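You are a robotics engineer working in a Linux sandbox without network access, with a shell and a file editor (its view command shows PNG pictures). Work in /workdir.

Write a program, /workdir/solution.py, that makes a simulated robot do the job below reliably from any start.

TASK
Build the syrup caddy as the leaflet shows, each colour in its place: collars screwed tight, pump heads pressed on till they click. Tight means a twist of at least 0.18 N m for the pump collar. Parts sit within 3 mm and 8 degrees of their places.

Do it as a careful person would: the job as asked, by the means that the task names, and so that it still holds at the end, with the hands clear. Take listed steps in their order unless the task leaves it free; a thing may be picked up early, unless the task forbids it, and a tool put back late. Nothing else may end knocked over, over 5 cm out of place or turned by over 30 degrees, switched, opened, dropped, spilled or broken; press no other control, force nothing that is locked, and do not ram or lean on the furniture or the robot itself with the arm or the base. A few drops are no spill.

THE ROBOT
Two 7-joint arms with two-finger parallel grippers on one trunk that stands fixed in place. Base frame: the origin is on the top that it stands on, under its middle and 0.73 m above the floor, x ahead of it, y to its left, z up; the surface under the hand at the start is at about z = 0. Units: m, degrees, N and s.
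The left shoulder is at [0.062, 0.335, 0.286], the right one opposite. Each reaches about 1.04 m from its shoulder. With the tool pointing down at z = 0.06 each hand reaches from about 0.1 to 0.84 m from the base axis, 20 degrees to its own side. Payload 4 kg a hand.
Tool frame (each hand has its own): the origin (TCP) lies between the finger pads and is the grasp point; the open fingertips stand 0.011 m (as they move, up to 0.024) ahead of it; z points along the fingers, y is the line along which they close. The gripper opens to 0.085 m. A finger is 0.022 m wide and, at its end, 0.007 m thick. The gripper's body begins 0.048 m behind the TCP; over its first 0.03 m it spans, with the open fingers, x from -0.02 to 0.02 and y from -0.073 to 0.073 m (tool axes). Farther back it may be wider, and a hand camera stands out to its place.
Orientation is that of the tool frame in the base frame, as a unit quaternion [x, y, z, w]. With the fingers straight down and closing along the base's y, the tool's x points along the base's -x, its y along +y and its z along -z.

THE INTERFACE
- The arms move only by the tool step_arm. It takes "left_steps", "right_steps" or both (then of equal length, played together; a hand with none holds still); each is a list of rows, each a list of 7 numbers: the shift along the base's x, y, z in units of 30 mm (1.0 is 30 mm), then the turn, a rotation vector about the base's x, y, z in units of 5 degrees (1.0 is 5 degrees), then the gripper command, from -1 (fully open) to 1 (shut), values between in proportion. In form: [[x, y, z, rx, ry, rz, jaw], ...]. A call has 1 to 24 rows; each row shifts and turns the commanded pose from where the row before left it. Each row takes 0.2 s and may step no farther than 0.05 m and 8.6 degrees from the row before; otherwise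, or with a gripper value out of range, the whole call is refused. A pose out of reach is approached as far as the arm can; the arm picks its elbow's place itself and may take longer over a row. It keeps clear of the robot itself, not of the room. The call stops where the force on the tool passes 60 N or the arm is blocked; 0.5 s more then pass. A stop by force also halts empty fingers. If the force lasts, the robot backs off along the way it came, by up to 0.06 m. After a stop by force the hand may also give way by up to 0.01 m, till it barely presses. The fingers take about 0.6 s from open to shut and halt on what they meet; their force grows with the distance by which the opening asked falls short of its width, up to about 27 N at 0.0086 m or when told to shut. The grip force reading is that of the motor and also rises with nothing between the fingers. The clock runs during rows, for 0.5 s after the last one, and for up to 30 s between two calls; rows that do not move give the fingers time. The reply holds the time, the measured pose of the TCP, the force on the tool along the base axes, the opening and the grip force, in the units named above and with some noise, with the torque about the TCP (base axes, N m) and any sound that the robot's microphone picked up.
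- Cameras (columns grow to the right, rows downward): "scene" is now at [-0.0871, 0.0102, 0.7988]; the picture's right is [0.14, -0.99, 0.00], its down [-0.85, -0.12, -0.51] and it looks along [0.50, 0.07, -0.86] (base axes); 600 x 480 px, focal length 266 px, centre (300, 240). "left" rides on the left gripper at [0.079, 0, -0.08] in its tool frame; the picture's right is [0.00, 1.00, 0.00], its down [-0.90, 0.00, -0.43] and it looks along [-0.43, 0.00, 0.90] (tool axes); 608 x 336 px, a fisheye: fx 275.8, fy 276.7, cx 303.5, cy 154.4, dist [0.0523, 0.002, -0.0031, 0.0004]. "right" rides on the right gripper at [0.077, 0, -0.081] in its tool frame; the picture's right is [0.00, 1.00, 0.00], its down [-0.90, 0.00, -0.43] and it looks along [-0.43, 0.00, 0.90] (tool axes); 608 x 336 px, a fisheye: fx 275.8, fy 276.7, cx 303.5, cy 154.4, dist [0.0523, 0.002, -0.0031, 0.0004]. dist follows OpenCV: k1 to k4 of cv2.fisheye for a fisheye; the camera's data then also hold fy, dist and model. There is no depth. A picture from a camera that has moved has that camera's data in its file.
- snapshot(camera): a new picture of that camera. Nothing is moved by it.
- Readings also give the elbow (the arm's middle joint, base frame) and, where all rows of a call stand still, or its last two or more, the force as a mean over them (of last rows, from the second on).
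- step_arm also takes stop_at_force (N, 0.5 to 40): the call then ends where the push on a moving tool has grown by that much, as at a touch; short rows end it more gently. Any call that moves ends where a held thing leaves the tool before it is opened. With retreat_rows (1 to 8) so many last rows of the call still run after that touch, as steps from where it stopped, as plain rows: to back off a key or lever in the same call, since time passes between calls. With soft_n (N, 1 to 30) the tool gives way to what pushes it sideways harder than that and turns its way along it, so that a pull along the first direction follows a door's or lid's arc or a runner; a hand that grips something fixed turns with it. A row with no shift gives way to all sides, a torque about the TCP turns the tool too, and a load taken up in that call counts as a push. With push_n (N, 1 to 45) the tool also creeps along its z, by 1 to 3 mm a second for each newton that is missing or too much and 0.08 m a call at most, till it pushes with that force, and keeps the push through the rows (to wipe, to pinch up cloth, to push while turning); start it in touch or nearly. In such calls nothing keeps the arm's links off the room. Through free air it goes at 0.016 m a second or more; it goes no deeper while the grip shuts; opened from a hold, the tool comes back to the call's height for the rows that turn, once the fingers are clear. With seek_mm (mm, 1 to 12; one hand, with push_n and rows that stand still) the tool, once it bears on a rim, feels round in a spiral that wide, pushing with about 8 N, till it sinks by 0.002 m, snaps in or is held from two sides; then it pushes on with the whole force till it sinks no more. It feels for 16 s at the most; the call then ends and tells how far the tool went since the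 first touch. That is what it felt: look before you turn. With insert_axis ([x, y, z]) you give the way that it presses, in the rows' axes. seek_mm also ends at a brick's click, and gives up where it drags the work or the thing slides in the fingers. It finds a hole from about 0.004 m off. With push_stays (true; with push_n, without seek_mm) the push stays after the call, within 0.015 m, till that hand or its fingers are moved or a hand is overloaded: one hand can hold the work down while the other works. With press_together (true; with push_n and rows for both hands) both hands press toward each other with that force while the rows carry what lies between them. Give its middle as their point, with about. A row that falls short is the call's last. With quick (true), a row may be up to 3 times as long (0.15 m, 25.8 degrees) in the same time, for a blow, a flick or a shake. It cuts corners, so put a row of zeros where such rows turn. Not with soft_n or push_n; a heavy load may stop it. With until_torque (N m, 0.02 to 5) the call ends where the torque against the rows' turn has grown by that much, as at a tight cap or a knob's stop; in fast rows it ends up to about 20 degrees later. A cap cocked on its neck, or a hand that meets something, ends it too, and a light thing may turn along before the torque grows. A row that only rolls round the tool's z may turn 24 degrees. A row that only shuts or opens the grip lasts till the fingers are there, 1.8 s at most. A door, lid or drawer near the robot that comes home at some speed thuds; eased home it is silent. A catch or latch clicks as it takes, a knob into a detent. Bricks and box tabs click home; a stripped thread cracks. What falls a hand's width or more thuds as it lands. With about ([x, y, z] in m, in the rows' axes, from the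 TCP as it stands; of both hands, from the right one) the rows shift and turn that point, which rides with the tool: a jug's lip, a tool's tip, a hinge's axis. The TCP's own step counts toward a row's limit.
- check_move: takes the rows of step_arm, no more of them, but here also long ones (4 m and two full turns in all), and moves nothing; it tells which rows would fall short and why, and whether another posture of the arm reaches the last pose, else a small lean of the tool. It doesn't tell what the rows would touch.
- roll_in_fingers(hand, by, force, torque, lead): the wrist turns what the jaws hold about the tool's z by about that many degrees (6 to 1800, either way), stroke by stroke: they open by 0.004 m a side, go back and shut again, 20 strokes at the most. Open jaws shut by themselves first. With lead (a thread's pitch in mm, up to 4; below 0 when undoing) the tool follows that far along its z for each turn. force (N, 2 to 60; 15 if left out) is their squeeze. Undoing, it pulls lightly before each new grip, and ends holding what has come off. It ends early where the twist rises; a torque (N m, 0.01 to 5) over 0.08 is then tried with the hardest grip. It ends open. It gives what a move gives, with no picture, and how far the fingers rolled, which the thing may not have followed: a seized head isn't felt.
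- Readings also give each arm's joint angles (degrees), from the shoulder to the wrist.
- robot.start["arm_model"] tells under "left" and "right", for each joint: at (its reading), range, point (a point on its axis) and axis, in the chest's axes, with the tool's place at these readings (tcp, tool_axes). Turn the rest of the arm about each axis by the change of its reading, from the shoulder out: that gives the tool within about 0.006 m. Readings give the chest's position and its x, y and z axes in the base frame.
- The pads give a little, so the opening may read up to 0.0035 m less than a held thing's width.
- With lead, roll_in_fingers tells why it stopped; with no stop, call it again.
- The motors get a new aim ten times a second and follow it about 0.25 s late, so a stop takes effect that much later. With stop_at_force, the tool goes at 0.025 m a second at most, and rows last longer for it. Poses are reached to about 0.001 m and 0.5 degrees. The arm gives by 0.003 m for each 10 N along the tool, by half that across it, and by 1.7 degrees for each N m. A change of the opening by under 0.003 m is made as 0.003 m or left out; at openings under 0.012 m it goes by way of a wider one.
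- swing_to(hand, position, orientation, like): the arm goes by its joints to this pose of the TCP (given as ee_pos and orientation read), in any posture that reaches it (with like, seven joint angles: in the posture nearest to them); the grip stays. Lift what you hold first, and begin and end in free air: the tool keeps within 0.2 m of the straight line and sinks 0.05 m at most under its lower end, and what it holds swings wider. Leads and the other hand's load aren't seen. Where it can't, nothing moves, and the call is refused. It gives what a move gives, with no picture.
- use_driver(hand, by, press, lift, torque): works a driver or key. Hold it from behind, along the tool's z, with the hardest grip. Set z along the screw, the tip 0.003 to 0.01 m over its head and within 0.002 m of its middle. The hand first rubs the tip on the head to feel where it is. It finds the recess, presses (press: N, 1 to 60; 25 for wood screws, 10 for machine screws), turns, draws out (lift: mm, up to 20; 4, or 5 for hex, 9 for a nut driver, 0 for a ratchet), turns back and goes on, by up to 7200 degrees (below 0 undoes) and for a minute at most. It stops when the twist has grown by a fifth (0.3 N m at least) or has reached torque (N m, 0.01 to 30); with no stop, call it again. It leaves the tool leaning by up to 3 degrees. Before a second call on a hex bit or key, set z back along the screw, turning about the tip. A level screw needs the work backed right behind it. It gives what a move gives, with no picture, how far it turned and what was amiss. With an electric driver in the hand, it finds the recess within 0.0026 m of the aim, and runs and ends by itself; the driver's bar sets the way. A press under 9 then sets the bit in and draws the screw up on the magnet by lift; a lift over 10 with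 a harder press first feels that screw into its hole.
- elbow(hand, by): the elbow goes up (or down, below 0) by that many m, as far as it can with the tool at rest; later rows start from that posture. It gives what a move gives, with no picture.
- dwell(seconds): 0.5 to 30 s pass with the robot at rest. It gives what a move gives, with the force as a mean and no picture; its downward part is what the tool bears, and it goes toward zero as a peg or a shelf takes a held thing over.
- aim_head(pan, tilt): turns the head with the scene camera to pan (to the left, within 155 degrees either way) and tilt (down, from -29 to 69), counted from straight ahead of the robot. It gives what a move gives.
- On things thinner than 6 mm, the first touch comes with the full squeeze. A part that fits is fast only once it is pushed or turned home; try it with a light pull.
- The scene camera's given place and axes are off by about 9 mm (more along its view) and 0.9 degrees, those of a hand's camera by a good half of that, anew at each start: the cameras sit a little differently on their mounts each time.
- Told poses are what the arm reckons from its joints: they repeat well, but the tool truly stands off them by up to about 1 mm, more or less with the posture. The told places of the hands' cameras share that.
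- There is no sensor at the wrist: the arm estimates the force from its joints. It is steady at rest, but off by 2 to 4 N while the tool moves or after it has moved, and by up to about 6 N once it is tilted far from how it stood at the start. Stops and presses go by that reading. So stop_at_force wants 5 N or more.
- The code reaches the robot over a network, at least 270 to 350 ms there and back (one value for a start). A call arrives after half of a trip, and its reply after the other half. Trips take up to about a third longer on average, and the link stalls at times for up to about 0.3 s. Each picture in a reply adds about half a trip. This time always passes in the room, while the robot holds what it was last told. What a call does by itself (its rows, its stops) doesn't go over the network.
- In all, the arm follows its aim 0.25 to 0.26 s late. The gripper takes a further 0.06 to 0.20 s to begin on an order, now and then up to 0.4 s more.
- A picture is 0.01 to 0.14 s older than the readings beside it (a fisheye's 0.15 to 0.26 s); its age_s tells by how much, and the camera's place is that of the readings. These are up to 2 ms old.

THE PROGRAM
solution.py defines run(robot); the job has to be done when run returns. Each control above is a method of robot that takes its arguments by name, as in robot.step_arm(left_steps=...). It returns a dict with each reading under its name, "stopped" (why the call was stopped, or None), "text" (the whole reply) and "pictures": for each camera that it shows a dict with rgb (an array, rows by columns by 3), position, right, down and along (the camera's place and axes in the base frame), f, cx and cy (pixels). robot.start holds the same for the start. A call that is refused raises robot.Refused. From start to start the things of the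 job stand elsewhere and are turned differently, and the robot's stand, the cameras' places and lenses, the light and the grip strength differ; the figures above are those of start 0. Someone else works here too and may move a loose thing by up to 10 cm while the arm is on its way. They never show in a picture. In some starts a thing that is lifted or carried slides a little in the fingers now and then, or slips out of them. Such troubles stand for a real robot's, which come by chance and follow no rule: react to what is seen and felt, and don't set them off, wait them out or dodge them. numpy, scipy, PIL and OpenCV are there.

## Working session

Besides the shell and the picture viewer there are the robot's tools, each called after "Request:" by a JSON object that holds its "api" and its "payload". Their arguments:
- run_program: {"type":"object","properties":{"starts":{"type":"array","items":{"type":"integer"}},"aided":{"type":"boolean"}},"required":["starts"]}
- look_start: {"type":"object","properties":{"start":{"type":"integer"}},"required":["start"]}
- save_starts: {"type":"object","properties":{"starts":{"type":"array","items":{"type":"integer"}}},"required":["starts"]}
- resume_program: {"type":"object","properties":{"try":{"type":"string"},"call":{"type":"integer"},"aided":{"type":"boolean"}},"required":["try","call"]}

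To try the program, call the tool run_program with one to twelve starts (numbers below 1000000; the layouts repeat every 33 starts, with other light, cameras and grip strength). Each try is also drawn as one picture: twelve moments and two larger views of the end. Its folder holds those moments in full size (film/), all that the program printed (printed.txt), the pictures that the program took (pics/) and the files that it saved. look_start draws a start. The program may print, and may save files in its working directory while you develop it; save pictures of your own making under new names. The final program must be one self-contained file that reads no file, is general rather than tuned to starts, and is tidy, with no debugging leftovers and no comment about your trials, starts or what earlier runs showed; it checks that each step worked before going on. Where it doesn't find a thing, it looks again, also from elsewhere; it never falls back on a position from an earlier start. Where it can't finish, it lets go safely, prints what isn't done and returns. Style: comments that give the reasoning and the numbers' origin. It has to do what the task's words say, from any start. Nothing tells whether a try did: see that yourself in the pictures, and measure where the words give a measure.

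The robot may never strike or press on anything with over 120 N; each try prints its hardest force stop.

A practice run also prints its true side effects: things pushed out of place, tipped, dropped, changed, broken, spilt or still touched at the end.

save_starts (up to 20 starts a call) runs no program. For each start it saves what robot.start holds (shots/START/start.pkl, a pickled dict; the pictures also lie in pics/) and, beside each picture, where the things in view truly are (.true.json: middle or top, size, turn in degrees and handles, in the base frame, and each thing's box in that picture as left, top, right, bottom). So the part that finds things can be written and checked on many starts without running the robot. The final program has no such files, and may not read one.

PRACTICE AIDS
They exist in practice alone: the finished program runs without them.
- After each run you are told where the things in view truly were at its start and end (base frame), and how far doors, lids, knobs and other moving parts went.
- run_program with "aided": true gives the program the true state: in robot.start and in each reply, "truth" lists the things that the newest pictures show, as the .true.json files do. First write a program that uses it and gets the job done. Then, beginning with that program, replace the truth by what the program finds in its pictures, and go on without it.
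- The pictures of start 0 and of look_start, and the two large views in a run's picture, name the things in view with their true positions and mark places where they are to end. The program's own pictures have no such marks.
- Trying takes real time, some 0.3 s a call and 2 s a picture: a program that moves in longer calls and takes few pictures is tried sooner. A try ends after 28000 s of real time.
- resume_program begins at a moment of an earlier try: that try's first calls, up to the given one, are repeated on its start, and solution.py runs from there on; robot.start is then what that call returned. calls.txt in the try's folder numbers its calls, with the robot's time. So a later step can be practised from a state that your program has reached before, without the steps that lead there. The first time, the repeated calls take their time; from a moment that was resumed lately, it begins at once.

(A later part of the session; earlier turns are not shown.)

View /workdir/runs/003_start1/pics/000_scene.png

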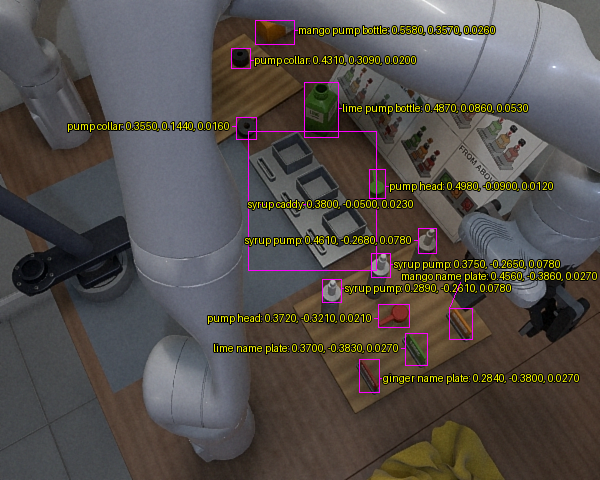

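```bash
cd /workdir; cat > tmp/tab2.py <<'E'
import pickle
allt=pickle.load(open('tmp/allt.pkl','rb'))
for s,v in allt.items():
    def f(t): return "(%d,%d,%d y%d%s)"%(*[round(1000*x) for x in t['centre']],t['yaw'],(' T%d'%t['tilt'] if t['tilt'] else ''))
    g=lambda k:' '.join((t['name'][0] if k=='bottle' else '')+f(t) for t in v if k in t['name'])
    print(s,'C',g('caddy'),'B',g('bottle'),'\n    col',g('collar'),'H',g('head'))
print({k for v in allt.values() for t in v for k in t})
for t in allt[1]: print(t)
E
python3 tmp/tab2.py
```

```text
0 C (337,64,23 y-99) B l(422,333,62 y111) m(350,461,62 y137) g(333,299,62 y-53) 
    col (184,306,20 y113) (454,-8,11 y-146) (453,127,11 y-112) H (486,-367,12 y-99) (276,-359,12 y76) (343,-203,21 y-88)
1 C (380,-50,23 y-90) B l(487,86,53 y-148) m(558,357,26 y96 T88) g(168,224,26 y101 T88) 
    col (219,23,11 y45) (355,144,16 y-32 T21) (431,309,20 y-174) H (498,-90,12 y153) (612,-308,12 y13) (372,-321,21 y-92)
2 C (380,-50,23 y-90) B l(389,392,53 y-154) m(619,272,53 y-91) g(486,76,53 y-13) 
    col (269,40,11 y62) (366,144,20 y-149) (420,307,20 y16) H (265,-449,12 y-174) (562,-349,12 y170) (387,-312,21 y-86)
3 C (354,20,23 y-105) B l(238,435,53 y-179) m(438,417,62 y32) g(349,398,62 y-10) 
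    col (286,228,20 y-168) (428,327,20 y-77) (627,269,11 y-77) H (495,-393,12 y75) (108,-175,12 y66) (339,-272,21 y-90)
4 C (352,-49,23 y-86) B l(411,202,62 y-157) m(386,386,53 y-62) g(178,321,59 y-50 T17) 
    col (235,-21,11 y1) (222,400,11 y73) (510,289,11 y128) H (172,-440,12 y-140 T180) (319,-465,12 y176) (342,-315,21 y-92)
5 C (369,-9,23 y-90) B l(215,390,53 y107) m(416,418,58 y-49 T11) g(354,215,62 y67) 
    col (254,274,18 y153 T29) (483,114,11 y110) (433,179,16 y-106 T22) H (572,-294,12 y-32) (101,-184,12 y45) (389,-272,21 y-90)
6 C (372,6,23 y-98) B l(601,283,53 y-12) m(474,285,62 y113) g(457,442,26 y90 T88) 
    col (195,-31,11 y-116) (509,208,20 y-104) (175,309,11 y-97) H (392,-418,12 y-27) (588,-351,12 y148) (389,-272,21 y-90)
7 C (382,3,23 y-94) B l(407,368,62 y-1) m(528,434,26 y-117 T88) g(497,106,53 y-165) 
    col (208,71,11 y88) (563,301,11 y-2) (338,411,11 y79) H (629,-310,12 y77) (199,-170,12 y114) (389,-272,21 y-90)
8 C (320,59,23 y-88) B l(542,378,53 y-113) m(364,388,62 y-151) g(324,493,57 y101 T14) 
    col (217,286,20 y-140) (212,463,17 y-37 T27) (376,300,20 y103) H (434,9,12 y-95) (233,-350,12 y119) (349,-207,21 y-90)
9 C (370,28,23 y-92) B l(355,440,57 y108 T16) m(462,450,57 y-124 T14) g(188,384,53 y43) 
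    col (316,227,20 y51) (507,288,17 y-124 T25) (494,123,11 y-89) H (209,-187,12 y85) (593,-312,12 y-34) (389,-272,21 y-90)
10 C (380,20,23 y-80) B l(189,423,53 y156) m(473,428,53 y-58) g(595,288,26 y98 T88) 
    col (205,272,11 y73) (262,354,20 y94) (292,442,11 y65) H (601,-377,12 y40) (583,-252,12 y4) (375,-252,21 y-92)
11 C (324,39,23 y-92) B l(206,496,26 y145 T88) m(508,448,26 y22 T88) g(150,453,57 y87 T13) 
    col (264,230,15 y120 T16) (347,240,16 y69 T22) (426,151,11 y-26) H (423,-32,12 y-156) (192,-108,12 y171) (339,-222,21 y-90)
12 C (395,-12,23 y-88) B l(198,342,53 y-57) m(484,323,62 y-36) g(417,206,62 y0) 
    col (202,148,11 y124) (501,182,17 y138 T25) (615,345,11 y-117) H (343,-408,12 y47) (196,-321,12 y-15 T180) (389,-272,21 y-90)
13 C (373,-44,23 y-89) B l(554,211,53 y96) m(467,390,53 y-90) g(592,285,26 y-105 T88) 
    col (249,-6,11 y58) (373,405,11 y-99) (491,59,11 y125) H (188,-371,12 y-109) (440,-409,21 y-29) (396,-315,21 y-92)
14 C (374,-12,23 y-92) B l(259,440,53 y149) m(159,350,53 y-75) g(441,354,62 y94) 
    col (256,-108,11 y23) (301,349,20 y116) (386,172,15 y-54 T17) H (598,-250,12 y148) (458,-423,12 y-91) (389,-272,21 y-90)
15 C (331,-40,23 y-87) B l(381,250,62 y93) m(462,380,26 y-116 T88) g(240,384,53 y-143) 
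    col (153,165,11 y148) (440,-91,11 y-72) (432,91,11 y-174) H (440,-159,12 y-13) (587,-406,12 y144) (339,-322,21 y-90)
16 C (403,2,23 y-100) B l(275,312,62 y79) m(328,440,53 y-43) g(435,434,53 y-83) 
    col (223,-16,11 y-32) (458,196,20 y168) (621,274,11 y17) H (557,-359,12 y142) (390,-417,12 y-92) (367,-277,21 y-90)
17 C (401,34,23 y-90) B l(613,333,53 y139) m(287,456,62 y110) g(391,442,62 y2) 
    col (280,66,11 y-81) (455,317,20 y-119) (169,336,11 y60) H (475,-380,12 y-125) (577,-240,12 y-160) (389,-222,21 y-90)
18 C (396,29,23 y-88) B l(530,427,53 y-122) m(552,310,53 y179) g(433,266,62 y19) 
    col (256,60,11 y116) (389,413,16 y-117 T23) (440,347,20 y-72) H (482,-278,21 y2) (621,-265,12 y73) (358,-275,21 y-82)
19 C (380,0,23 y-90) B l(183,320,53 y-98) m(440,324,62 y-113) g(361,224,62 y-54) 
    col (182,-27,11 y40) (298,439,11 y122) (485,190,20 y-91) H (485,-98,12 y-66) (200,-197,12 y-98) (389,-272,21 y-90)
20 C (392,40,23 y-89) B l(659,328,53 y133) m(188,389,53 y-100) g(595,452,53 y51) 
    col (273,116,11 y107) (460,270,20 y19) (503,192,11 y60) H (497,-70,12 y82) (579,-249,12 y20) (384,-220,21 y-91)
21 C (370,19,23 y-90) B l(477,267,62 y63) m(302,307,62 y-103) g(416,430,53 y-120) 
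    col (188,93,11 y168) (168,297,11 y156) (480,100,11 y-90) H (494,-103,12 y-165) (223,-158,12 y-87) (389,-272,21 y-90)
22 C (392,5,23 y-75) B l(485,248,62 y-121) m(653,314,53 y156) g(391,228,62 y17) 
    col (246,91,11 y-165) (183,384,11 y-57) (323,421,16 y165 T22) H (212,-407,12 y118) (168,-175,12 y-80) (389,-272,21 y-90)
23 C (380,0,23 y-90) B l(490,122,53 y-129) m(162,344,53 y-39) g(374,204,62 y-50) 
    col (253,11,11 y-35) (248,451,11 y3) (498,-72,11 y-118) H (306,-284,21 y84) (216,-155,12 y144) (391,-283,21 y-87)
24 C (330,-50,23 y-90) B l(507,243,53 y-127) m(446,28,53 y177) g(148,262,57 y49 T9) 
    col (171,154,15 y173 T18) (307,397,11 y163) (303,131,15 y46 T18) H (97,-220,12 y156) (537,-360,12 y85) (339,-322,21 y-90)
25 C (378,-1,23 y-92) B l(489,124,53 y-153) m(556,433,26 y-149 T88) g(426,437,53 y-179) 
    col (256,45,11 y170) (439,325,20 y122) (322,453,11 y-144) H (565,-273,12 y-10) (424,-398,12 y101) (372,-257,21 y-90)
26 C (327,36,23 y-92) B l(396,340,62 y-172) m(532,409,26 y89 T88) g(402,490,53 y168) 
    col (140,37,11 y-159) (509,348,11 y91) (429,95,11 y141) H (557,-293,12 y-150) (443,-84,12 y163) (336,-227,21 y-90)
27 C (391,7,23 y-116) B l(468,244,62 y81) m(188,333,53 y-6) g(175,429,53 y52) 
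    col (202,-61,11 y-100) (536,247,16 y-176 T21) (503,373,20 y-87) H (603,-342,12 y-179) (294,-419,12 y99) (354,-262,21 y-91)
28 C (372,58,23 y-95) B l(189,373,53 y-165) m(498,138,53 y-80) g(277,480,53 y156) 
    col (265,83,11 y160) (484,275,20 y25) (500,355,20 y-112) H (417,-386,12 y72) (110,-174,12 y-95) (389,-222,21 y-90)
29 C (393,42,23 y-91) B l(440,329,62 y144) m(431,186,53 y-179 T44) g(315,492,53 y-77) 
    col (272,309,20 y-174) (513,370,20 y-167) (213,418,11 y-63) H (631,-206,12 y66) (245,-223,21 y-168) (370,-229,21 y-98)
30 C (340,-27,23 y-102) B l(426,211,62 y-22) m(625,238,53 y109) g(192,399,53 y-172) 
    col (177,215,11 y-148) (299,206,20 y-69) (510,327,11 y-103) H (502,-303,10 y76 T76) (148,-410,12 y-62) (342,-305,21 y-90)
31 C (380,0,23 y-90) B l(192,291,53 y-60) m(564,298,53 y-24) g(425,439,53 y144) 
    col (335,177,16 y109 T19) (488,83,11 y18) (284,401,16 y75 T22) H (450,-412,12 y29) (230,-404,12 y-60) (380,-257,21 y-91)
32 C (392,7,23 y-89) B l(475,348,62 y-109) m(650,313,53 y-7) g(160,325,53 y78) 
    col (299,197,20 y47) (223,450,11 y-155) (389,401,16 y-17 T21) H (608,-294,12 y51) (197,-182,12 y121) (389,-272,21 y-90)
33 C (337,64,23 y-99) B l(422,333,62 y111) m(350,461,62 y137) g(333,299,62 y-53) 
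    col (184,306,20 y113) (454,-8,11 y-146) (453,127,11 y-112) H (486,-367,12 y-99) (276,-359,12 y76) (343,-203,21 y-88)
34 C (380,-50,23 y-90) B l(487,86,53 y-148) m(558,357,26 y96 T88) g(168,224,26 y101 T88) 
    col (219,23,11 y45) (355,144,16 y-32 T21) (431,309,20 y-174) H (498,-90,12 y153) (612,-308,12 y13) (372,-321,21 y-92)
35 C (380,-50,23 y-90) B l(389,392,53 y-154) m(619,272,53 y-91) g(486,76,53 y-13) 
    col (269,40,11 y62) (366,144,20 y-149) (420,307,20 y16) H (265,-449,12 y-174) (562,-349,12 y170) (387,-312,21 y-86)
{'foot_top_z', 'yaw', 'centre', 'size', 'box', 'name', 'tilt'}
{'name': 'syrup caddy', 'centre': [0.38, -0.05, 0.023], 'size': [0.27, 0.11, 0.045], 'yaw': -90.0, 'tilt': 0, 'foot_top_z': [0.0, 0.045], 'box': [448, 51, 581, 130]}
{'name': 'lime pump bottle', 'centre': [0.487, 0.086, 0.053], 'size': [0.054, 0.054, 0.106], 'yaw': -148.0, 'tilt': 0, 'foot_top_z': [0.0, 0.106], 'box': [543, 135, 593, 183]}
{'name': 'syrup pump', 'centre': [0.289, -0.261, 0.078], 'size': [0.028, 0.028, 0.138], 'yaw': -92.0, 'tilt': 0, 'foot_top_z': [0.009, 0.147], 'box': [441, 8, 482, 39]}
{'name': 'lime name plate', 'centre': [0.37, -0.383, 0.027], 'size': [0.046, 0.004, 0.036], 'yaw': -92.0, 'tilt': 0, 'foot_top_z': [0.009, 0.045], 'box': [319, 74, 356, 82]}
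{'name': 'mango pump bottle', 'centre': [0.558, 0.357, 0.026], 'size': [0.054, 0.054, 0.106], 'yaw': 96.0, 'tilt': 88, 'foot_top_z': [-0.002, 0.055], 'box': [596, 157, 628, 202]}
{'name': 'syrup pump', 'centre': [0.375, -0.265, 0.078], 'size': [0.028, 0.028, 0.138], 'yaw': -92.0, 'tilt': 0, 'foot_top_z': [0.009, 0.147], 'box': [432, 84, 466, 110]}
{'name': 'mango name plate', 'centre': [0.456, -0.386, 0.027], 'size': [0.046, 0.004, 0.036], 'yaw': -92.0, 'tilt': 0, 'foot_top_z': [0.009, 0.045], 'box': [316, 132, 350, 143]}
{'name': 'ginger pump bottle', 'centre': [0.168, 0.224, 0.026], 'size': [0.054, 0.054, 0.106], 'yaw': 101.0, 'tilt': 88, 'foot_top_z': [-0.002, 0.055], 'box': [601, -9, 624, 39]}
{'name': 'syrup pump', 'centre': [0.461, -0.268, 0.078], 'size': [0.028, 0.028, 0.138], 'yaw': -92.0, 'tilt': 0, 'foot_top_z': [0.009, 0.147], 'box': [419, 152, 448, 184]}
{'name': 'ginger name plate', 'centre': [0.284, -0.38, 0.027], 'size': [0.046, 0.004, 0.036], 'yaw': -92.0, 'tilt': 0, 'foot_top_z': [0.009, 0.045], 'box': [322, 9, 361, 17]}
{'name': 'pump collar', 'centre': [0.219, 0.023, 0.011], 'size': [0.036, 0.036, 0.021], 'yaw': 45.0, 'tilt': 0, 'foot_top_z': [0.0, 0.021], 'box': [548, -7, 578, 28]}
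{'name': 'pump head', 'centre': [0.498, -0.09, 0.012], 'size': [0.028, 0.054, 0.023], 'yaw': 153.0, 'tilt': 0, 'foot_top_z': [0.0, 0.023], 'box': [479, 146, 503, 168]}
{'name': 'pump collar', 'centre': [0.355, 0.144, 0.016], 'size': [0.036, 0.036, 0.021], 'yaw': -32.0, 'tilt': 21, 'foot_top_z': [-0.003, 0.035], 'box': [579, 80, 601, 104]}
{'name': 'pump head', 'centre': [0.612, -0.308, 0.012], 'size': [0.028, 0.054, 0.023], 'yaw': 13.0, 'tilt': 0, 'foot_top_z': [0.0, 0.023], 'box': [356, 206, 387, 224]}
{'name': 'pump collar', 'centre': [0.431, 0.309, 0.02], 'size': [0.036, 0.036, 0.021], 'yaw': -174.0, 'tilt': 0, 'foot_top_z': [0.009, 0.03], 'box': [610, 122, 625, 140]}
{'name': 'pump head', 'centre': [0.372, -0.321, 0.021], 'size': [0.028, 0.054, 0.023], 'yaw': -92.0, 'tilt': 0, 'foot_top_z': [0.009, 0.032], 'box': [368, 59, 391, 100]}
```

```bash
cd /workdir; mkdir -p dev; cat > dev/base.py <<'E'
import numpy as np, cv2, pickle, os, time
from scipy.spatial.transform import Rotation as Rot
DOWN=np.diag([-1.,1.,-1.])
def rz(a): return Rot.from_euler('z',a,degrees=True).as_matrix()
def ry(a): return Rot.from_euler('y',a,degrees=True).as_matrix()
def rx(a): return Rot.from_euler('x',a,degrees=True).as_matrix()
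def down(yaw=0,pitch=0): return rz(yaw)@ry(-pitch)@DOWN
class Bot:
    def __init__(s,robot):
        s.r=robot; s.last=robot.start; s.jaw={'left':-1,'right':-1}; s.shots=[]
    def pose(s,h):
        return np.array(s.last[h+'_ee_pos']),Rot.from_quat(s.last[h+'_orientation']).as_matrix()
    def go(s,h,p=None,R=None,jaw=None,step=0.045,turn=8,**kw):
        p0,R0=s.pose(h)
        p=p0 if p is None else np.array(p,float); R=R0 if R is None else R
        if jaw is not None: s.jaw[h]=jaw
        rv=np.degrees(Rot.from_matrix(R@R0.T).as_rotvec())
        n=int(max(1,np.ceil(np.linalg.norm(p-p0)/step),np.ceil(np.linalg.norm(rv)/turn)))
        row=list((p-p0)/n/0.03)+list(rv/n/5)+[s.jaw[h]]
        row=[float(x) for x in row]
        while n>0:
            k=min(n,24); n-=k
            s.last=s.r.step_arm(**{h+'_steps':[row]*k},**kw)
            if s.last['stopped']: print('STOP',s.last['stopped']); break
        p1,R1=s.pose(h)
        print(h,'t',s.last['time'],'at',p1,'err',np.round((p1-p)*1000,1),round(np.degrees(Rot.from_matrix(R@R1.T).magnitude()),2),'F',s.last[h+'_contact_force'],'w',s.last[h+'_grip_width'],s.last[h+'_gripper_force'],'q',s.last[h+'_joint angles'],'pics',list(s.last.get('pictures',{})))
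        return s.last
    def snap(s,c,tag=''):
        r=s.r.snapshot(camera=c)
        d=dict(r['pictures'][c]); d['cam']=c; d['tag']=tag; d['truth']=r.get('truth'); d['read']={k:v for k,v in r.items() if k not in('pictures','truth')}
        s.shots.append(d); return d
    def save(s,name='shots.pkl'): pickle.dump(s.shots,open(name,'wb'))
E
python3 - <<'E'
import pickle,numpy as np
s=pickle.load(open('/workdir/shots/0/start.pkl','rb'));p=s['pictures']['scene']
def ray(u,v): return p['right']*(u-p['cx'])/p['f']+p['down']*(v-p['cy'])/p['f']+p['along']
for u,v in [(557,540),(1120,600),(280,312),(1600,440)]:
    d=ray(140+u/5,100+v/5); print(p['position']-d*p['position'][2]/d[2])
for u,v in [(550,100),(1218,160)]:
    d=ray(140+u/5,100+v/5)
    for x in [.55,.6,.65]: print(p['position']+d*(x-p['position'][0])/d[0])
E
```

```text
[4.89459863e-01 2.74219280e-01 1.11022302e-16]
[ 0.49279289 -0.14401137  0.        ]
[0.69065164 0.55920194 0.        ]
[ 0.69841358 -0.51476638  0.        ]
[0.55       0.23948282 0.32890068]
[0.6        0.25747708 0.2920227 ]
[0.65       0.27547133 0.25514471]
[ 0.55       -0.1275734   0.32883251]
[ 0.6        -0.13838594  0.29194918]
[ 0.65       -0.14919848  0.25506584]
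```

```bash
cd /workdir; cat > dev/ex1.py <<'E'
def run(robot):
    print(os.getcwd(), os.listdir('.'))
    print([m for m in dir(robot) if not m.startswith('_')])
    b=Bot(robot)
    r=b.go('left',[0.40,0.06,0.30],down(0,0))
    print(r['text'])
    for y in (0.20,0.11,0.02,-0.08):
        b.go('left',[0.47,y,0.29],down(0,35)); b.snap('left','leaf')
        b.go('left',[0.47,y,0.19],down(0,20)); b.snap('left','leaf')
    b.go('left',[0.38,0.06,0.25],down(0,0)); b.snap('left','caddy')
    b.go('left',[0.35,0.064,0.10],down(-9,0)); b.snap('left','caddy')
    b.go('left',[0.30,0.064,0.06],down(-9,10)); b.snap('left','caddy')
    b.go('left',[0.30,0.1,0.2],down(0,0))
    b.go('left',[0.33,0.3,0.2],down(0,0)); b.snap('left','bottle')
    b.go('left',[0.33,0.3,0.15],down(0,0)); b.snap('left','bottle')
    b.go('left',[0.2,0.3,0.2],down(0,0))
    b.go('left',[0.184,0.306,0.07],down(0,0)); b.snap('left','collar')
    b.go('left',[0.25,0.25,0.30],down(0,0))
    b.go('right',[0.35,-0.22,0.25],down(0,0)); b.snap('right','board')
    b.go('right',[0.26,-0.15,0.18],down(0,0)); b.snap('right','pump')
    b.go('right',[0.26,-0.27,0.2],down(0,0))
    b.go('right',[0.26,-0.27,0.09],down(0,0)); b.snap('right','plate')
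    b.go('right',[0.276,-0.359,0.09],down(0,0))
    b.go('right',[0.276,-0.359,0.05],down(0,0)); b.snap('right','head')
    b.go('right',[0.30,-0.3,0.2],down(0,0))
    b.go('right',[0.30,-0.25,0.12],down(90,30)); b.snap('right','pump')
    b.go('right',[0.30,-0.3,0.25],down(0,0))
    b.save()
E
cat dev/base.py dev/ex1.py > solution.py
```

```text
(no output)
```

Request:
{"api": "run_program", "payload": {"starts": [0], "aided": true}}

```text
start 0: the program ran to its end; ended at 69 s after 46 calls; force stops 0; side effects: none; picture: runs/004_start0/film.png
truly, at the start (base frame, m): syrup caddy middle [0.337, 0.064, 0.023], turned -99.0 degrees; lime pump bottle middle [0.422, 0.333, 0.062], turned 111.0 degrees; syrup pump middle [0.255, -0.149, 0.078], turned -88.0 degrees; lime name plate middle [0.346, -0.265, 0.027], turned -88.0 degrees; mango pump bottle middle [0.35, 0.461, 0.062], turned 137.0 degrees; syrup pump middle [0.341, -0.146, 0.078], turned -88.0 degrees; mango name plate middle [0.432, -0.262, 0.027], turned -88.0 degrees; ginger pump bottle middle [0.333, 0.299, 0.062], turned -53.0 degrees; syrup pump middle [0.427, -0.143, 0.078], turned -88.0 degrees; ginger name plate middle [0.26, -0.268, 0.027], turned -88.0 degrees; pump collar middle [0.184, 0.306, 0.02], turned 113.0 degrees; pump head middle [0.486, -0.367, 0.012], turned -99.0 degrees; pump collar middle [0.454, -0.008, 0.011], turned -146.0 degrees; pump head middle [0.276, -0.359, 0.012], turned 76.0 degrees; pump collar middle [0.453, 0.127, 0.011], turned -112.0 degrees; pump head middle [0.343, -0.203, 0.021], turned -88.0 degrees
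truly, at the end (base frame, m): syrup caddy middle [0.337, 0.064, 0.023], turned -99.0 degrees; lime pump bottle middle [0.422, 0.333, 0.062], turned 111.0 degrees; syrup pump middle [0.255, -0.149, 0.078], turned -88.0 degrees; lime name plate middle [0.346, -0.265, 0.027], turned -88.0 degrees; mango pump bottle middle [0.35, 0.461, 0.062], turned 137.0 degrees; syrup pump middle [0.341, -0.146, 0.078], turned -88.0 degrees; mango name plate middle [0.432, -0.262, 0.027], turned -88.0 degrees; ginger pump bottle middle [0.333, 0.299, 0.062], turned -53.0 degrees; syrup pump middle [0.427, -0.143, 0.078], turned -88.0 degrees; ginger name plate middle [0.26, -0.268, 0.027], turned -88.0 degrees; pump collar middle [0.184, 0.306, 0.02], turned 113.0 degrees; pump head middle [0.486, -0.367, 0.012], turned -99.0 degrees; pump collar middle [0.454, -0.008, 0.011], turned -146.0 degrees; pump head middle [0.276, -0.359, 0.012], turned 76.0 degrees; pump collar middle [0.453, 0.127, 0.011], turned -112.0 degrees; pump head middle [0.343, -0.203, 0.021], turned -88.0 degrees
 19.7, 40.7, 127.5] pics []
left t 28.8 at [0.2993 0.0633 0.0606] err [-0.7 -0.7  0.6] 0.27 F [0.6, -3.0, 0.6] w 0.0853 0.0 q [47.9, 28.7, -7.9, 129.2, 35.9, 18.6, 100.5] pics []
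left t 31.0 at [0.3003 0.1006 0.2005] err [0.3 0.6 0.5] 0.84 F [-1.7, 0.7, -0.7] w 0.0853 0.0 q [19.6, 12.6, -28.4, 115.7, 7.7, 52.6, 128.2] pics []
left t 32.9 at [0.3294 0.3005 0.1995] err [-0.6  0.5 -0.5] 0.58 F [1.2, -1.0, -0.2] w 0.0853 0.0 q [-9.2, 4.5, -15.9, 124.4, 1.3, 51.9, 172.5] pics []
left t 34.6 at [0.3299 0.2996 0.1494] err [-0.1 -0.4 -0.6] 0.32 F [-0.1, 0.8, 1.8] w 0.0853 0.1 q [-7.5, 10.6, -15.9, 130.0, 4.8, 40.1, 168.1] pics []
left t 37.0 at [0.2115 0.2994 0.1957] err [11.5 -0.6 -4.3] 0.57 F [2.5, -0.4, -1.8] w 0.0853 0.1 q [-5.1, -13.5, -12.8, 140.2, -3.3, 52.7, 174.7] pics []
left t 39.9 at [0.2072 0.301  0.1722] err [ 23.2  -5.  102.2] 0.2 F [0.3, 0.6, 0.5] w 0.0853 0.0 q [34.5, -11.8, 19.5, 145.0, 5.4, 46.3, 160.8] pics []
left t 42.1 at [0.2495 0.2504 0.3001] err [-0.5  0.4  0.1] 0.16 F [-1.1, -0.4, 0.2] w 0.0853 0.1 q [37.9, -14.1, 11.4, 119.5, 2.9, 74.2, 152.3] pics []
right t 45.0 at [ 0.3498 -0.2192  0.2505] err [-0.2  0.8  0.5] 0.34 F [0.6, 1.4, -0.1] w 0.0853 0.0 q [94.7, 17.1, 92.0, 115.0, -18.5, 66.5, -175.2] pics []
right t 47.1 at [ 0.2601 -0.1502  0.1797] err [ 0.1 -0.2 -0.3] 0.26 F [1.3, 0.4, 1.0] w 0.0853 0.1 q [109.3, 41.2, 106.2, 129.3, -41.9, 70.5, -161.4] pics []
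right t 49.2 at [ 0.2602 -0.2701  0.2002] err [ 0.2 -0.1  0.2] 0.84 F [1.4, 1.4, 0.9] w 0.0853 0.1 q [104.2, 28.7, 121.2, 135.0, -28.0, 64.2, -146.2] pics []
right t 51.0 at [ 0.2612 -0.2697  0.1151] err [ 1.2  0.3 25.1] 0.34 F [0.9, 0.8, 0.3] w 0.0853 0.0 q [81.6, 40.6, 101.2, 145.0, -49.5, 56.8, -124.1] pics []
right t 56.1 at [ 0.2759 -0.3594  0.0895] err [-0.1 -0.4 -0.5] 0.34 F [0.3, 1.6, 0.3] w 0.0853 0.0 q [-5.0, 14.4, 3.6, 144.9, -2.4, 20.6, -169.1] pics []
right t 57.3 at [ 0.2771 -0.3595  0.0797] err [ 1.1 -0.5 29.7] 0.5 F [0.1, 1.3, 1.1] w 0.0853 0.0 q [-9.2, 17.1, -2.1, 144.9, 3.2, 18.2, -175.7] pics []
right t 61.8 at [ 0.3004 -0.2995  0.1997] err [ 0.4  0.5 -0.3] 0.38 F [1.1, 1.2, -0.2] w 0.0853 0.1 q [104.0, 9.9, 109.7, 130.9, -11.9, 53.0, -167.2] pics []
right t 65.0 at [ 0.3009 -0.2507  0.121 ] err [ 0.9 -0.7  1. ] 0.52 F [0.4, -0.3, 1.1] w 0.0853 0.2 q [116.9, -29.4, 125.6, 141.0, -13.2, 27.8, -66.5] pics []
right t 68.9 at [ 0.2988 -0.2996  0.2504] err [-1.2  0.4  0.4] 0.49 F [1.2, 0.9, -0.1] w 0.0853 0.1 q [95.2, 28.6, 121.3, 124.1, -25.3, 73.5, -143.1] pics []
```

```bash
cd /workdir; ls runs/004_start0 runs/004_start0/pics; head -60 runs/004_start0/printed.txt; head -20 runs/004_start0/calls.txt
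```

```text
runs/004_start0:
calls.txt
film
film.png
pics
printed.txt
shots.pkl
solution.py

runs/004_start0/pics:
000_left.json
000_left.png
000_right.json
000_right.png
000_scene.json
000_scene.png
003_left.json
003_left.png
006_left.json
006_left.png
008_left.json
008_left.png
011_left.json
011_left.png
013_left.json
013_left.png
015_left.json
015_left.png
018_left.json
018_left.png
020_left.json
020_left.png
023_left.json
023_left.png
025_left.json
025_left.png
028_left.json
028_left.png
031_left.json
031_left.png
034_left.json
034_left.png
038_left.json
038_left.png
042_right.json
042_right.png
044_right.json
044_right.png
048_right.json
048_right.png
052_right.json
052_right.png
056_right.json
056_right.png
/workdir/runs/004_start0 ['.link', 'solution.py', 'printed.txt', 'pics']
['Refused', 'start']
left t 1.2 at [0.3994 0.0607 0.2998] err [-0.6  0.7 -0.2] 0.26 F [-0.6, -1.3, -2.5] w 0.0853 0.0 q [22.7, 19.3, -21.8, 86.0, 7.3, 75.9, 134.7] pics []
time: 1.2
left_ee_pos: [0.3994, 0.0607, 0.2998]
left_orientation: [0.0, 1.0, -0.001, 0.002]
left_contact_force: [-0.6, -1.3, -2.5]
left_ft_torque: [0.21, -0.2, -0.03]
left_grip_width: 0.0853
left_gripper_force: 0.0
left_joint angles: [22.7, 19.3, -21.8, 86.0, 7.3, 75.9, 134.7]
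left_elbow: [0.1879, 0.2829, 0.6839]
right_ee_pos: [0.4713, -0.488, 0.283]
right_orientation: [0.0, 1.0, 0.0, 0.001]
right_contact_force: [0.0, 0.0, 0.0]
right_ft_torque: [0.01, 0.0, 0.01]
right_grip_width: 0.0853
right_gripper_force: 0.1
right_joint angles: [11.8, 23.4, 48.5, 88.7, -17.9, 76.0, -141.3]
right_elbow: [0.2291, -0.3018, 0.6701]
left joints allow a turn about the tool's z of: [90.0, -330.0]
chest position: [0.0001, 0.0002, 0.2859]
chest axes: [[1.0, 0.0, 0.0], [0.0, 1.0, 0.0], [0.0, 0.0, 1.0]]
head pan, tilt: [8.0, 59.6]
left t 3.1 at [0.4705 0.1995 0.2905] err [ 0.5 -0.5  0.5] 0.2 F [0.7, -2.4, -2.0] w 0.0853 0.1 q [14.1, 0.2, -14.8, 120.8, 31.7, 31.7, 128.0] pics []
left t 5.2 at [0.4694 0.1997 0.1892] err [-0.6 -0.3 -0.8] 0.17 F [-0.1, 0.9, 1.3] w 0.0853 0.1 q [10.5, 14.7, -15.2, 118.7, 24.0, 30.9, 136.4] pics []
left t 8.0 at [0.4712 0.1115 0.2894] err [ 1.2  1.5 -0.6] 0.36 F [-2.9, -0.6, 0.2] w 0.0853 0.1 q [28.8, 7.5, -15.6, 113.3, 41.1, 40.4, 108.7] pics []
left t 10.8 at [0.4695 0.1087 0.1919] err [-0.5 -1.3  1.9] 0.47 F [0.3, 0.1, -1.2] w 0.0853 0.1 q [22.5, 19.7, -17.5, 111.1, 30.9, 37.6, 119.0] pics []
left t 13.0 at [0.4701 0.0199 0.2899] err [ 0.1 -0.1 -0.1] 0.5 F [-0.8, -2.3, -1.6] w 0.0853 0.0 q [42.3, 16.1, -13.5, 102.2, 43.7, 49.3, 99.9] pics []
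left t 15.0 at [0.4695 0.0201 0.1895] err [-0.5  0.1 -0.5] 0.39 F [-0.9, -1.8, -0.1] w 0.0853 0.2 q [33.1, 26.5, -17.3, 100.7, 32.7, 44.3, 110.5] pics []
left t 18.1 at [ 0.4701 -0.079   0.2889] err [ 0.1  1.  -1.1] 0.42 F [-1.7, -0.7, -0.8] w 0.0853 0.0 q [51.3, 26.6, -13.7, 86.7, 44.6, 58.4, 95.9] pics []
left t 20.1 at [ 0.4703 -0.0809  0.1905] err [ 0.3 -0.9  0.5] 0.3 F [0.2, -2.1, -1.6] w 0.0853 0.0 q [42.1, 35.6, -18.6, 84.7, 34.4, 54.2, 104.9] pics []
left t 23.1 at [0.38   0.0598 0.2501] err [ 0.  -0.2  0.1] 0.23 F [0.8, -0.1, 0.4] w 0.0853 0.1 q [19.2, 20.7, -28.6, 94.7, 10.6, 67.2, 129.8] pics []
left t 26.1 at [0.3508 0.0645 0.1   ] err [0.8 0.5 0. ] 0.26 F [-0.7, 0.0, -2.3] w 0.0853 0.1 q [24.4, 31.1, -25.0, 112.6, 19.7, 40.7, 127.5] pics []
left t 28.8 at [0.2993 0.0633 0.0606] err [-0.7 -0.7  0.6] 0.27 F [0.6, -3.0, 0.6] w 0.0853 0.0 q [47.9, 28.7, -7.9, 129.2, 35.9, 18.6, 100.5] pics []
left t 31.0 at [0.3003 0.1006 0.2005] err [0.3 0.6 0.5] 0.84 F [-1.7, 0.7, -0.7] w 0.0853 0.0 q [19.6, 12.6, -28.4, 115.7, 7.7, 52.6, 128.2] pics []
left t 32.9 at [0.3294 0.3005 0.1995] err [-0.6  0.5 -0.5] 0.58 F [1.2, -1.0, -0.2] w 0.0853 0.0 q [-9.2, 4.5, -15.9, 124.4, 1.3, 51.9, 172.5] pics []
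left t 34.6 at [0.3299 0.2996 0.1494] err [-0.1 -0.4 -0.6] 0.32 F [-0.1, 0.8, 1.8] w 0.0853 0.1 q [-7.5, 10.6, -15.9, 130.0, 4.8, 40.1, 168.1] pics []
left t 37.0 at [0.2115 0.2994 0.1957] err [11.5 -0.6 -4.3] 0.57 F [2.5, -0.4, -1.8] w 0.0853 0.1 q [-5.1, -13.5, -12.8, 140.2, -3.3, 52.7, 174.7] pics []
left t 39.9 at [0.2072 0.301  0.1722] err [ 23.2  -5.  102.2] 0.2 F [0.3, 0.6, 0.5] w 0.0853 0.0 q [34.5, -11.8, 19.5, 145.0, 5.4, 46.3, 160.8] pics []
left t 42.1 at [0.2495 0.2504 0.3001] err [-0.5  0.4  0.1] 0.16 F [-1.1, -0.4, 0.2] w 0.0853 0.1 q [37.9, -14.1, 11.4, 119.5, 2.9, 74.2, 152.3] pics []
right t 45.0 at [ 0.3498 -0.2192  0.2505] err [-0.2  0.8  0.5] 0.34 F [0.6, 1.4, -0.1] w 0.0853 0.0 q [94.7, 17.1, 92.0, 115.0, -18.5, 66.5, -175.2] pics []
right t 47.1 at [ 0.2601 -0.1502  0.1797] err [ 0.1 -0.2 -0.3] 0.26 F [1.3, 0.4, 1.0] w 0.0853 0.1 q [109.3, 41.2, 106.2, 129.3, -41.9, 70.5, -161.4] pics []
right t 49.2 at [ 0.2602 -0.2701  0.2002] err [ 0.2 -0.1  0.2] 0.84 F [1.4, 1.4, 0.9] w 0.0853 0.1 q [104.2, 28.7, 121.2, 135.0, -28.0, 64.2, -146.2] pics []
right t 51.0 at [ 0.2612 -0.2697  0.1151] err [ 1.2  0.3 25.1] 0.34 F [0.9, 0.8, 0.3] w 0.0853 0.0 q [81.6, 40.6, 101.2, 145.0, -49.5, 56.8, -124.1] pics []
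right t 56.1 at [ 0.2759 -0.3594  0.0895] err [-0.1 -0.4 -0.5] 0.34 F [0.3, 1.6, 0.3] w 0.0853 0.0 q [-5.0, 14.4, 3.6, 144.9, -2.4, 20.6, -169.1] pics []
right t 57.3 at [ 0.2771 -0.3595  0.0797] err [ 1.1 -0.5 29.7] 0.5 F [0.1, 1.3, 1.1] w 0.0853 0.0 q [-9.2, 17.1, -2.1, 144.9, 3.2, 18.2, -175.7] pics []
right t 61.8 at [ 0.3004 -0.2995  0.1997] err [ 0.4  0.5 -0.3] 0.38 F [1.1, 1.2, -0.2] w 0.0853 0.1 q [104.0, 9.9, 109.7, 130.9, -11.9, 53.0, -167.2] pics []
right t 65.0 at [ 0.3009 -0.2507  0.121 ] err [ 0.9 -0.7  1. ] 0.52 F [0.4, -0.3, 1.1] w 0.0853 0.2 q [116.9, -29.4, 125.6, 141.0, -13.2, 27.8, -66.5] pics []
right t 68.9 at [ 0.2988 -0.2996  0.2504] err [-1.2  0.4  0.4] 0.49 F [1.2, 0.9, -0.1] w 0.0853 0.1 q [95.2, 28.6, 121.3, 124.1, -25.3, 73.5, -143.1] pics []
1 1.2 s step_arm
2 3.1 s step_arm
3 3.5 s snapshot
4 5.2 s step_arm
5 5.6 s snapshot
6 8.0 s step_arm
7 8.3 s snapshot
8 10.8 s step_arm
9 11.2 s snapshot
10 13.0 s step_arm
11 13.3 s snapshot
12 15.0 s step_arm
13 15.4 s snapshot
14 18.1 s step_arm
15 18.4 s snapshot
16 20.1 s step_arm
17 20.5 s snapshot
18 23.1 s step_arm
19 23.4 s snapshot
20 26.1 s step_arm
```

```bash
cd /workdir; cat > dev/viz.py <<'E'
import numpy as np, cv2, pickle
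def project(c,P):
    d=np.asarray(P,float)-c['position']
    x=d@c['right']; y=d@c['down']; z=d@c['along']
    if 'dist' not in c: return np.stack([c['cx']+c['f']*x/z,c['cy']+c['f']*y/z],-1)
    r=np.hypot(x,y)+1e-12; t=np.arctan2(r,z); k=c['dist']; t2=t*t
    td=t*(1+t2*(k[0]+t2*(k[1]+t2*(k[2]+t2*k[3]))))
    return np.stack([c['cx']+c['f']*td*x/r,c['cy']+c['fy']*td*y/r],-1)
def rect(c,o,u,v,w,h):
    i,j=np.meshgrid(np.arange(w),np.arange(h))
    P=np.array(o)+i[...,None]*np.array(u)+j[...,None]*np.array(v)
    m=project(c,P).astype(np.float32)
    return cv2.remap(c['rgb'],m[...,0],m[...,1],cv2.INTER_CUBIC)
def sheet(ims,cols,path,scale=1):
    h=max(i.shape[0] for i in ims); w=max(i.shape[1] for i in ims)
    rows=-(-len(ims)//cols); W=np.zeros((rows*h,cols*w,3),np.uint8)
    for k,i in enumerate(ims): W[k//cols*h:k//cols*h+i.shape[0],k%cols*w:k%cols*w+i.shape[1]]=i
    if scale!=1: W=cv2.resize(W,None,fx=scale,fy=scale,interpolation=cv2.INTER_CUBIC if scale>1 else cv2.INTER_AREA)
    cv2.imwrite(path,W[...,::-1])
E
python3 - <<'E'
import sys; sys.path.insert(0,'/workdir/dev')
from viz import *
S=pickle.load(open('/workdir/runs/004_start0/shots.pkl','rb'))
sheet([s['rgb'][::-1,::-1] for s in S[:8]],2,'/workdir/tmp/a.png',1.4)
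sheet([s['rgb'][::-1,::-1] for s in S[8:]],3,'/workdir/tmp/b.png',1.05)
E
```

```text
(no output)
```

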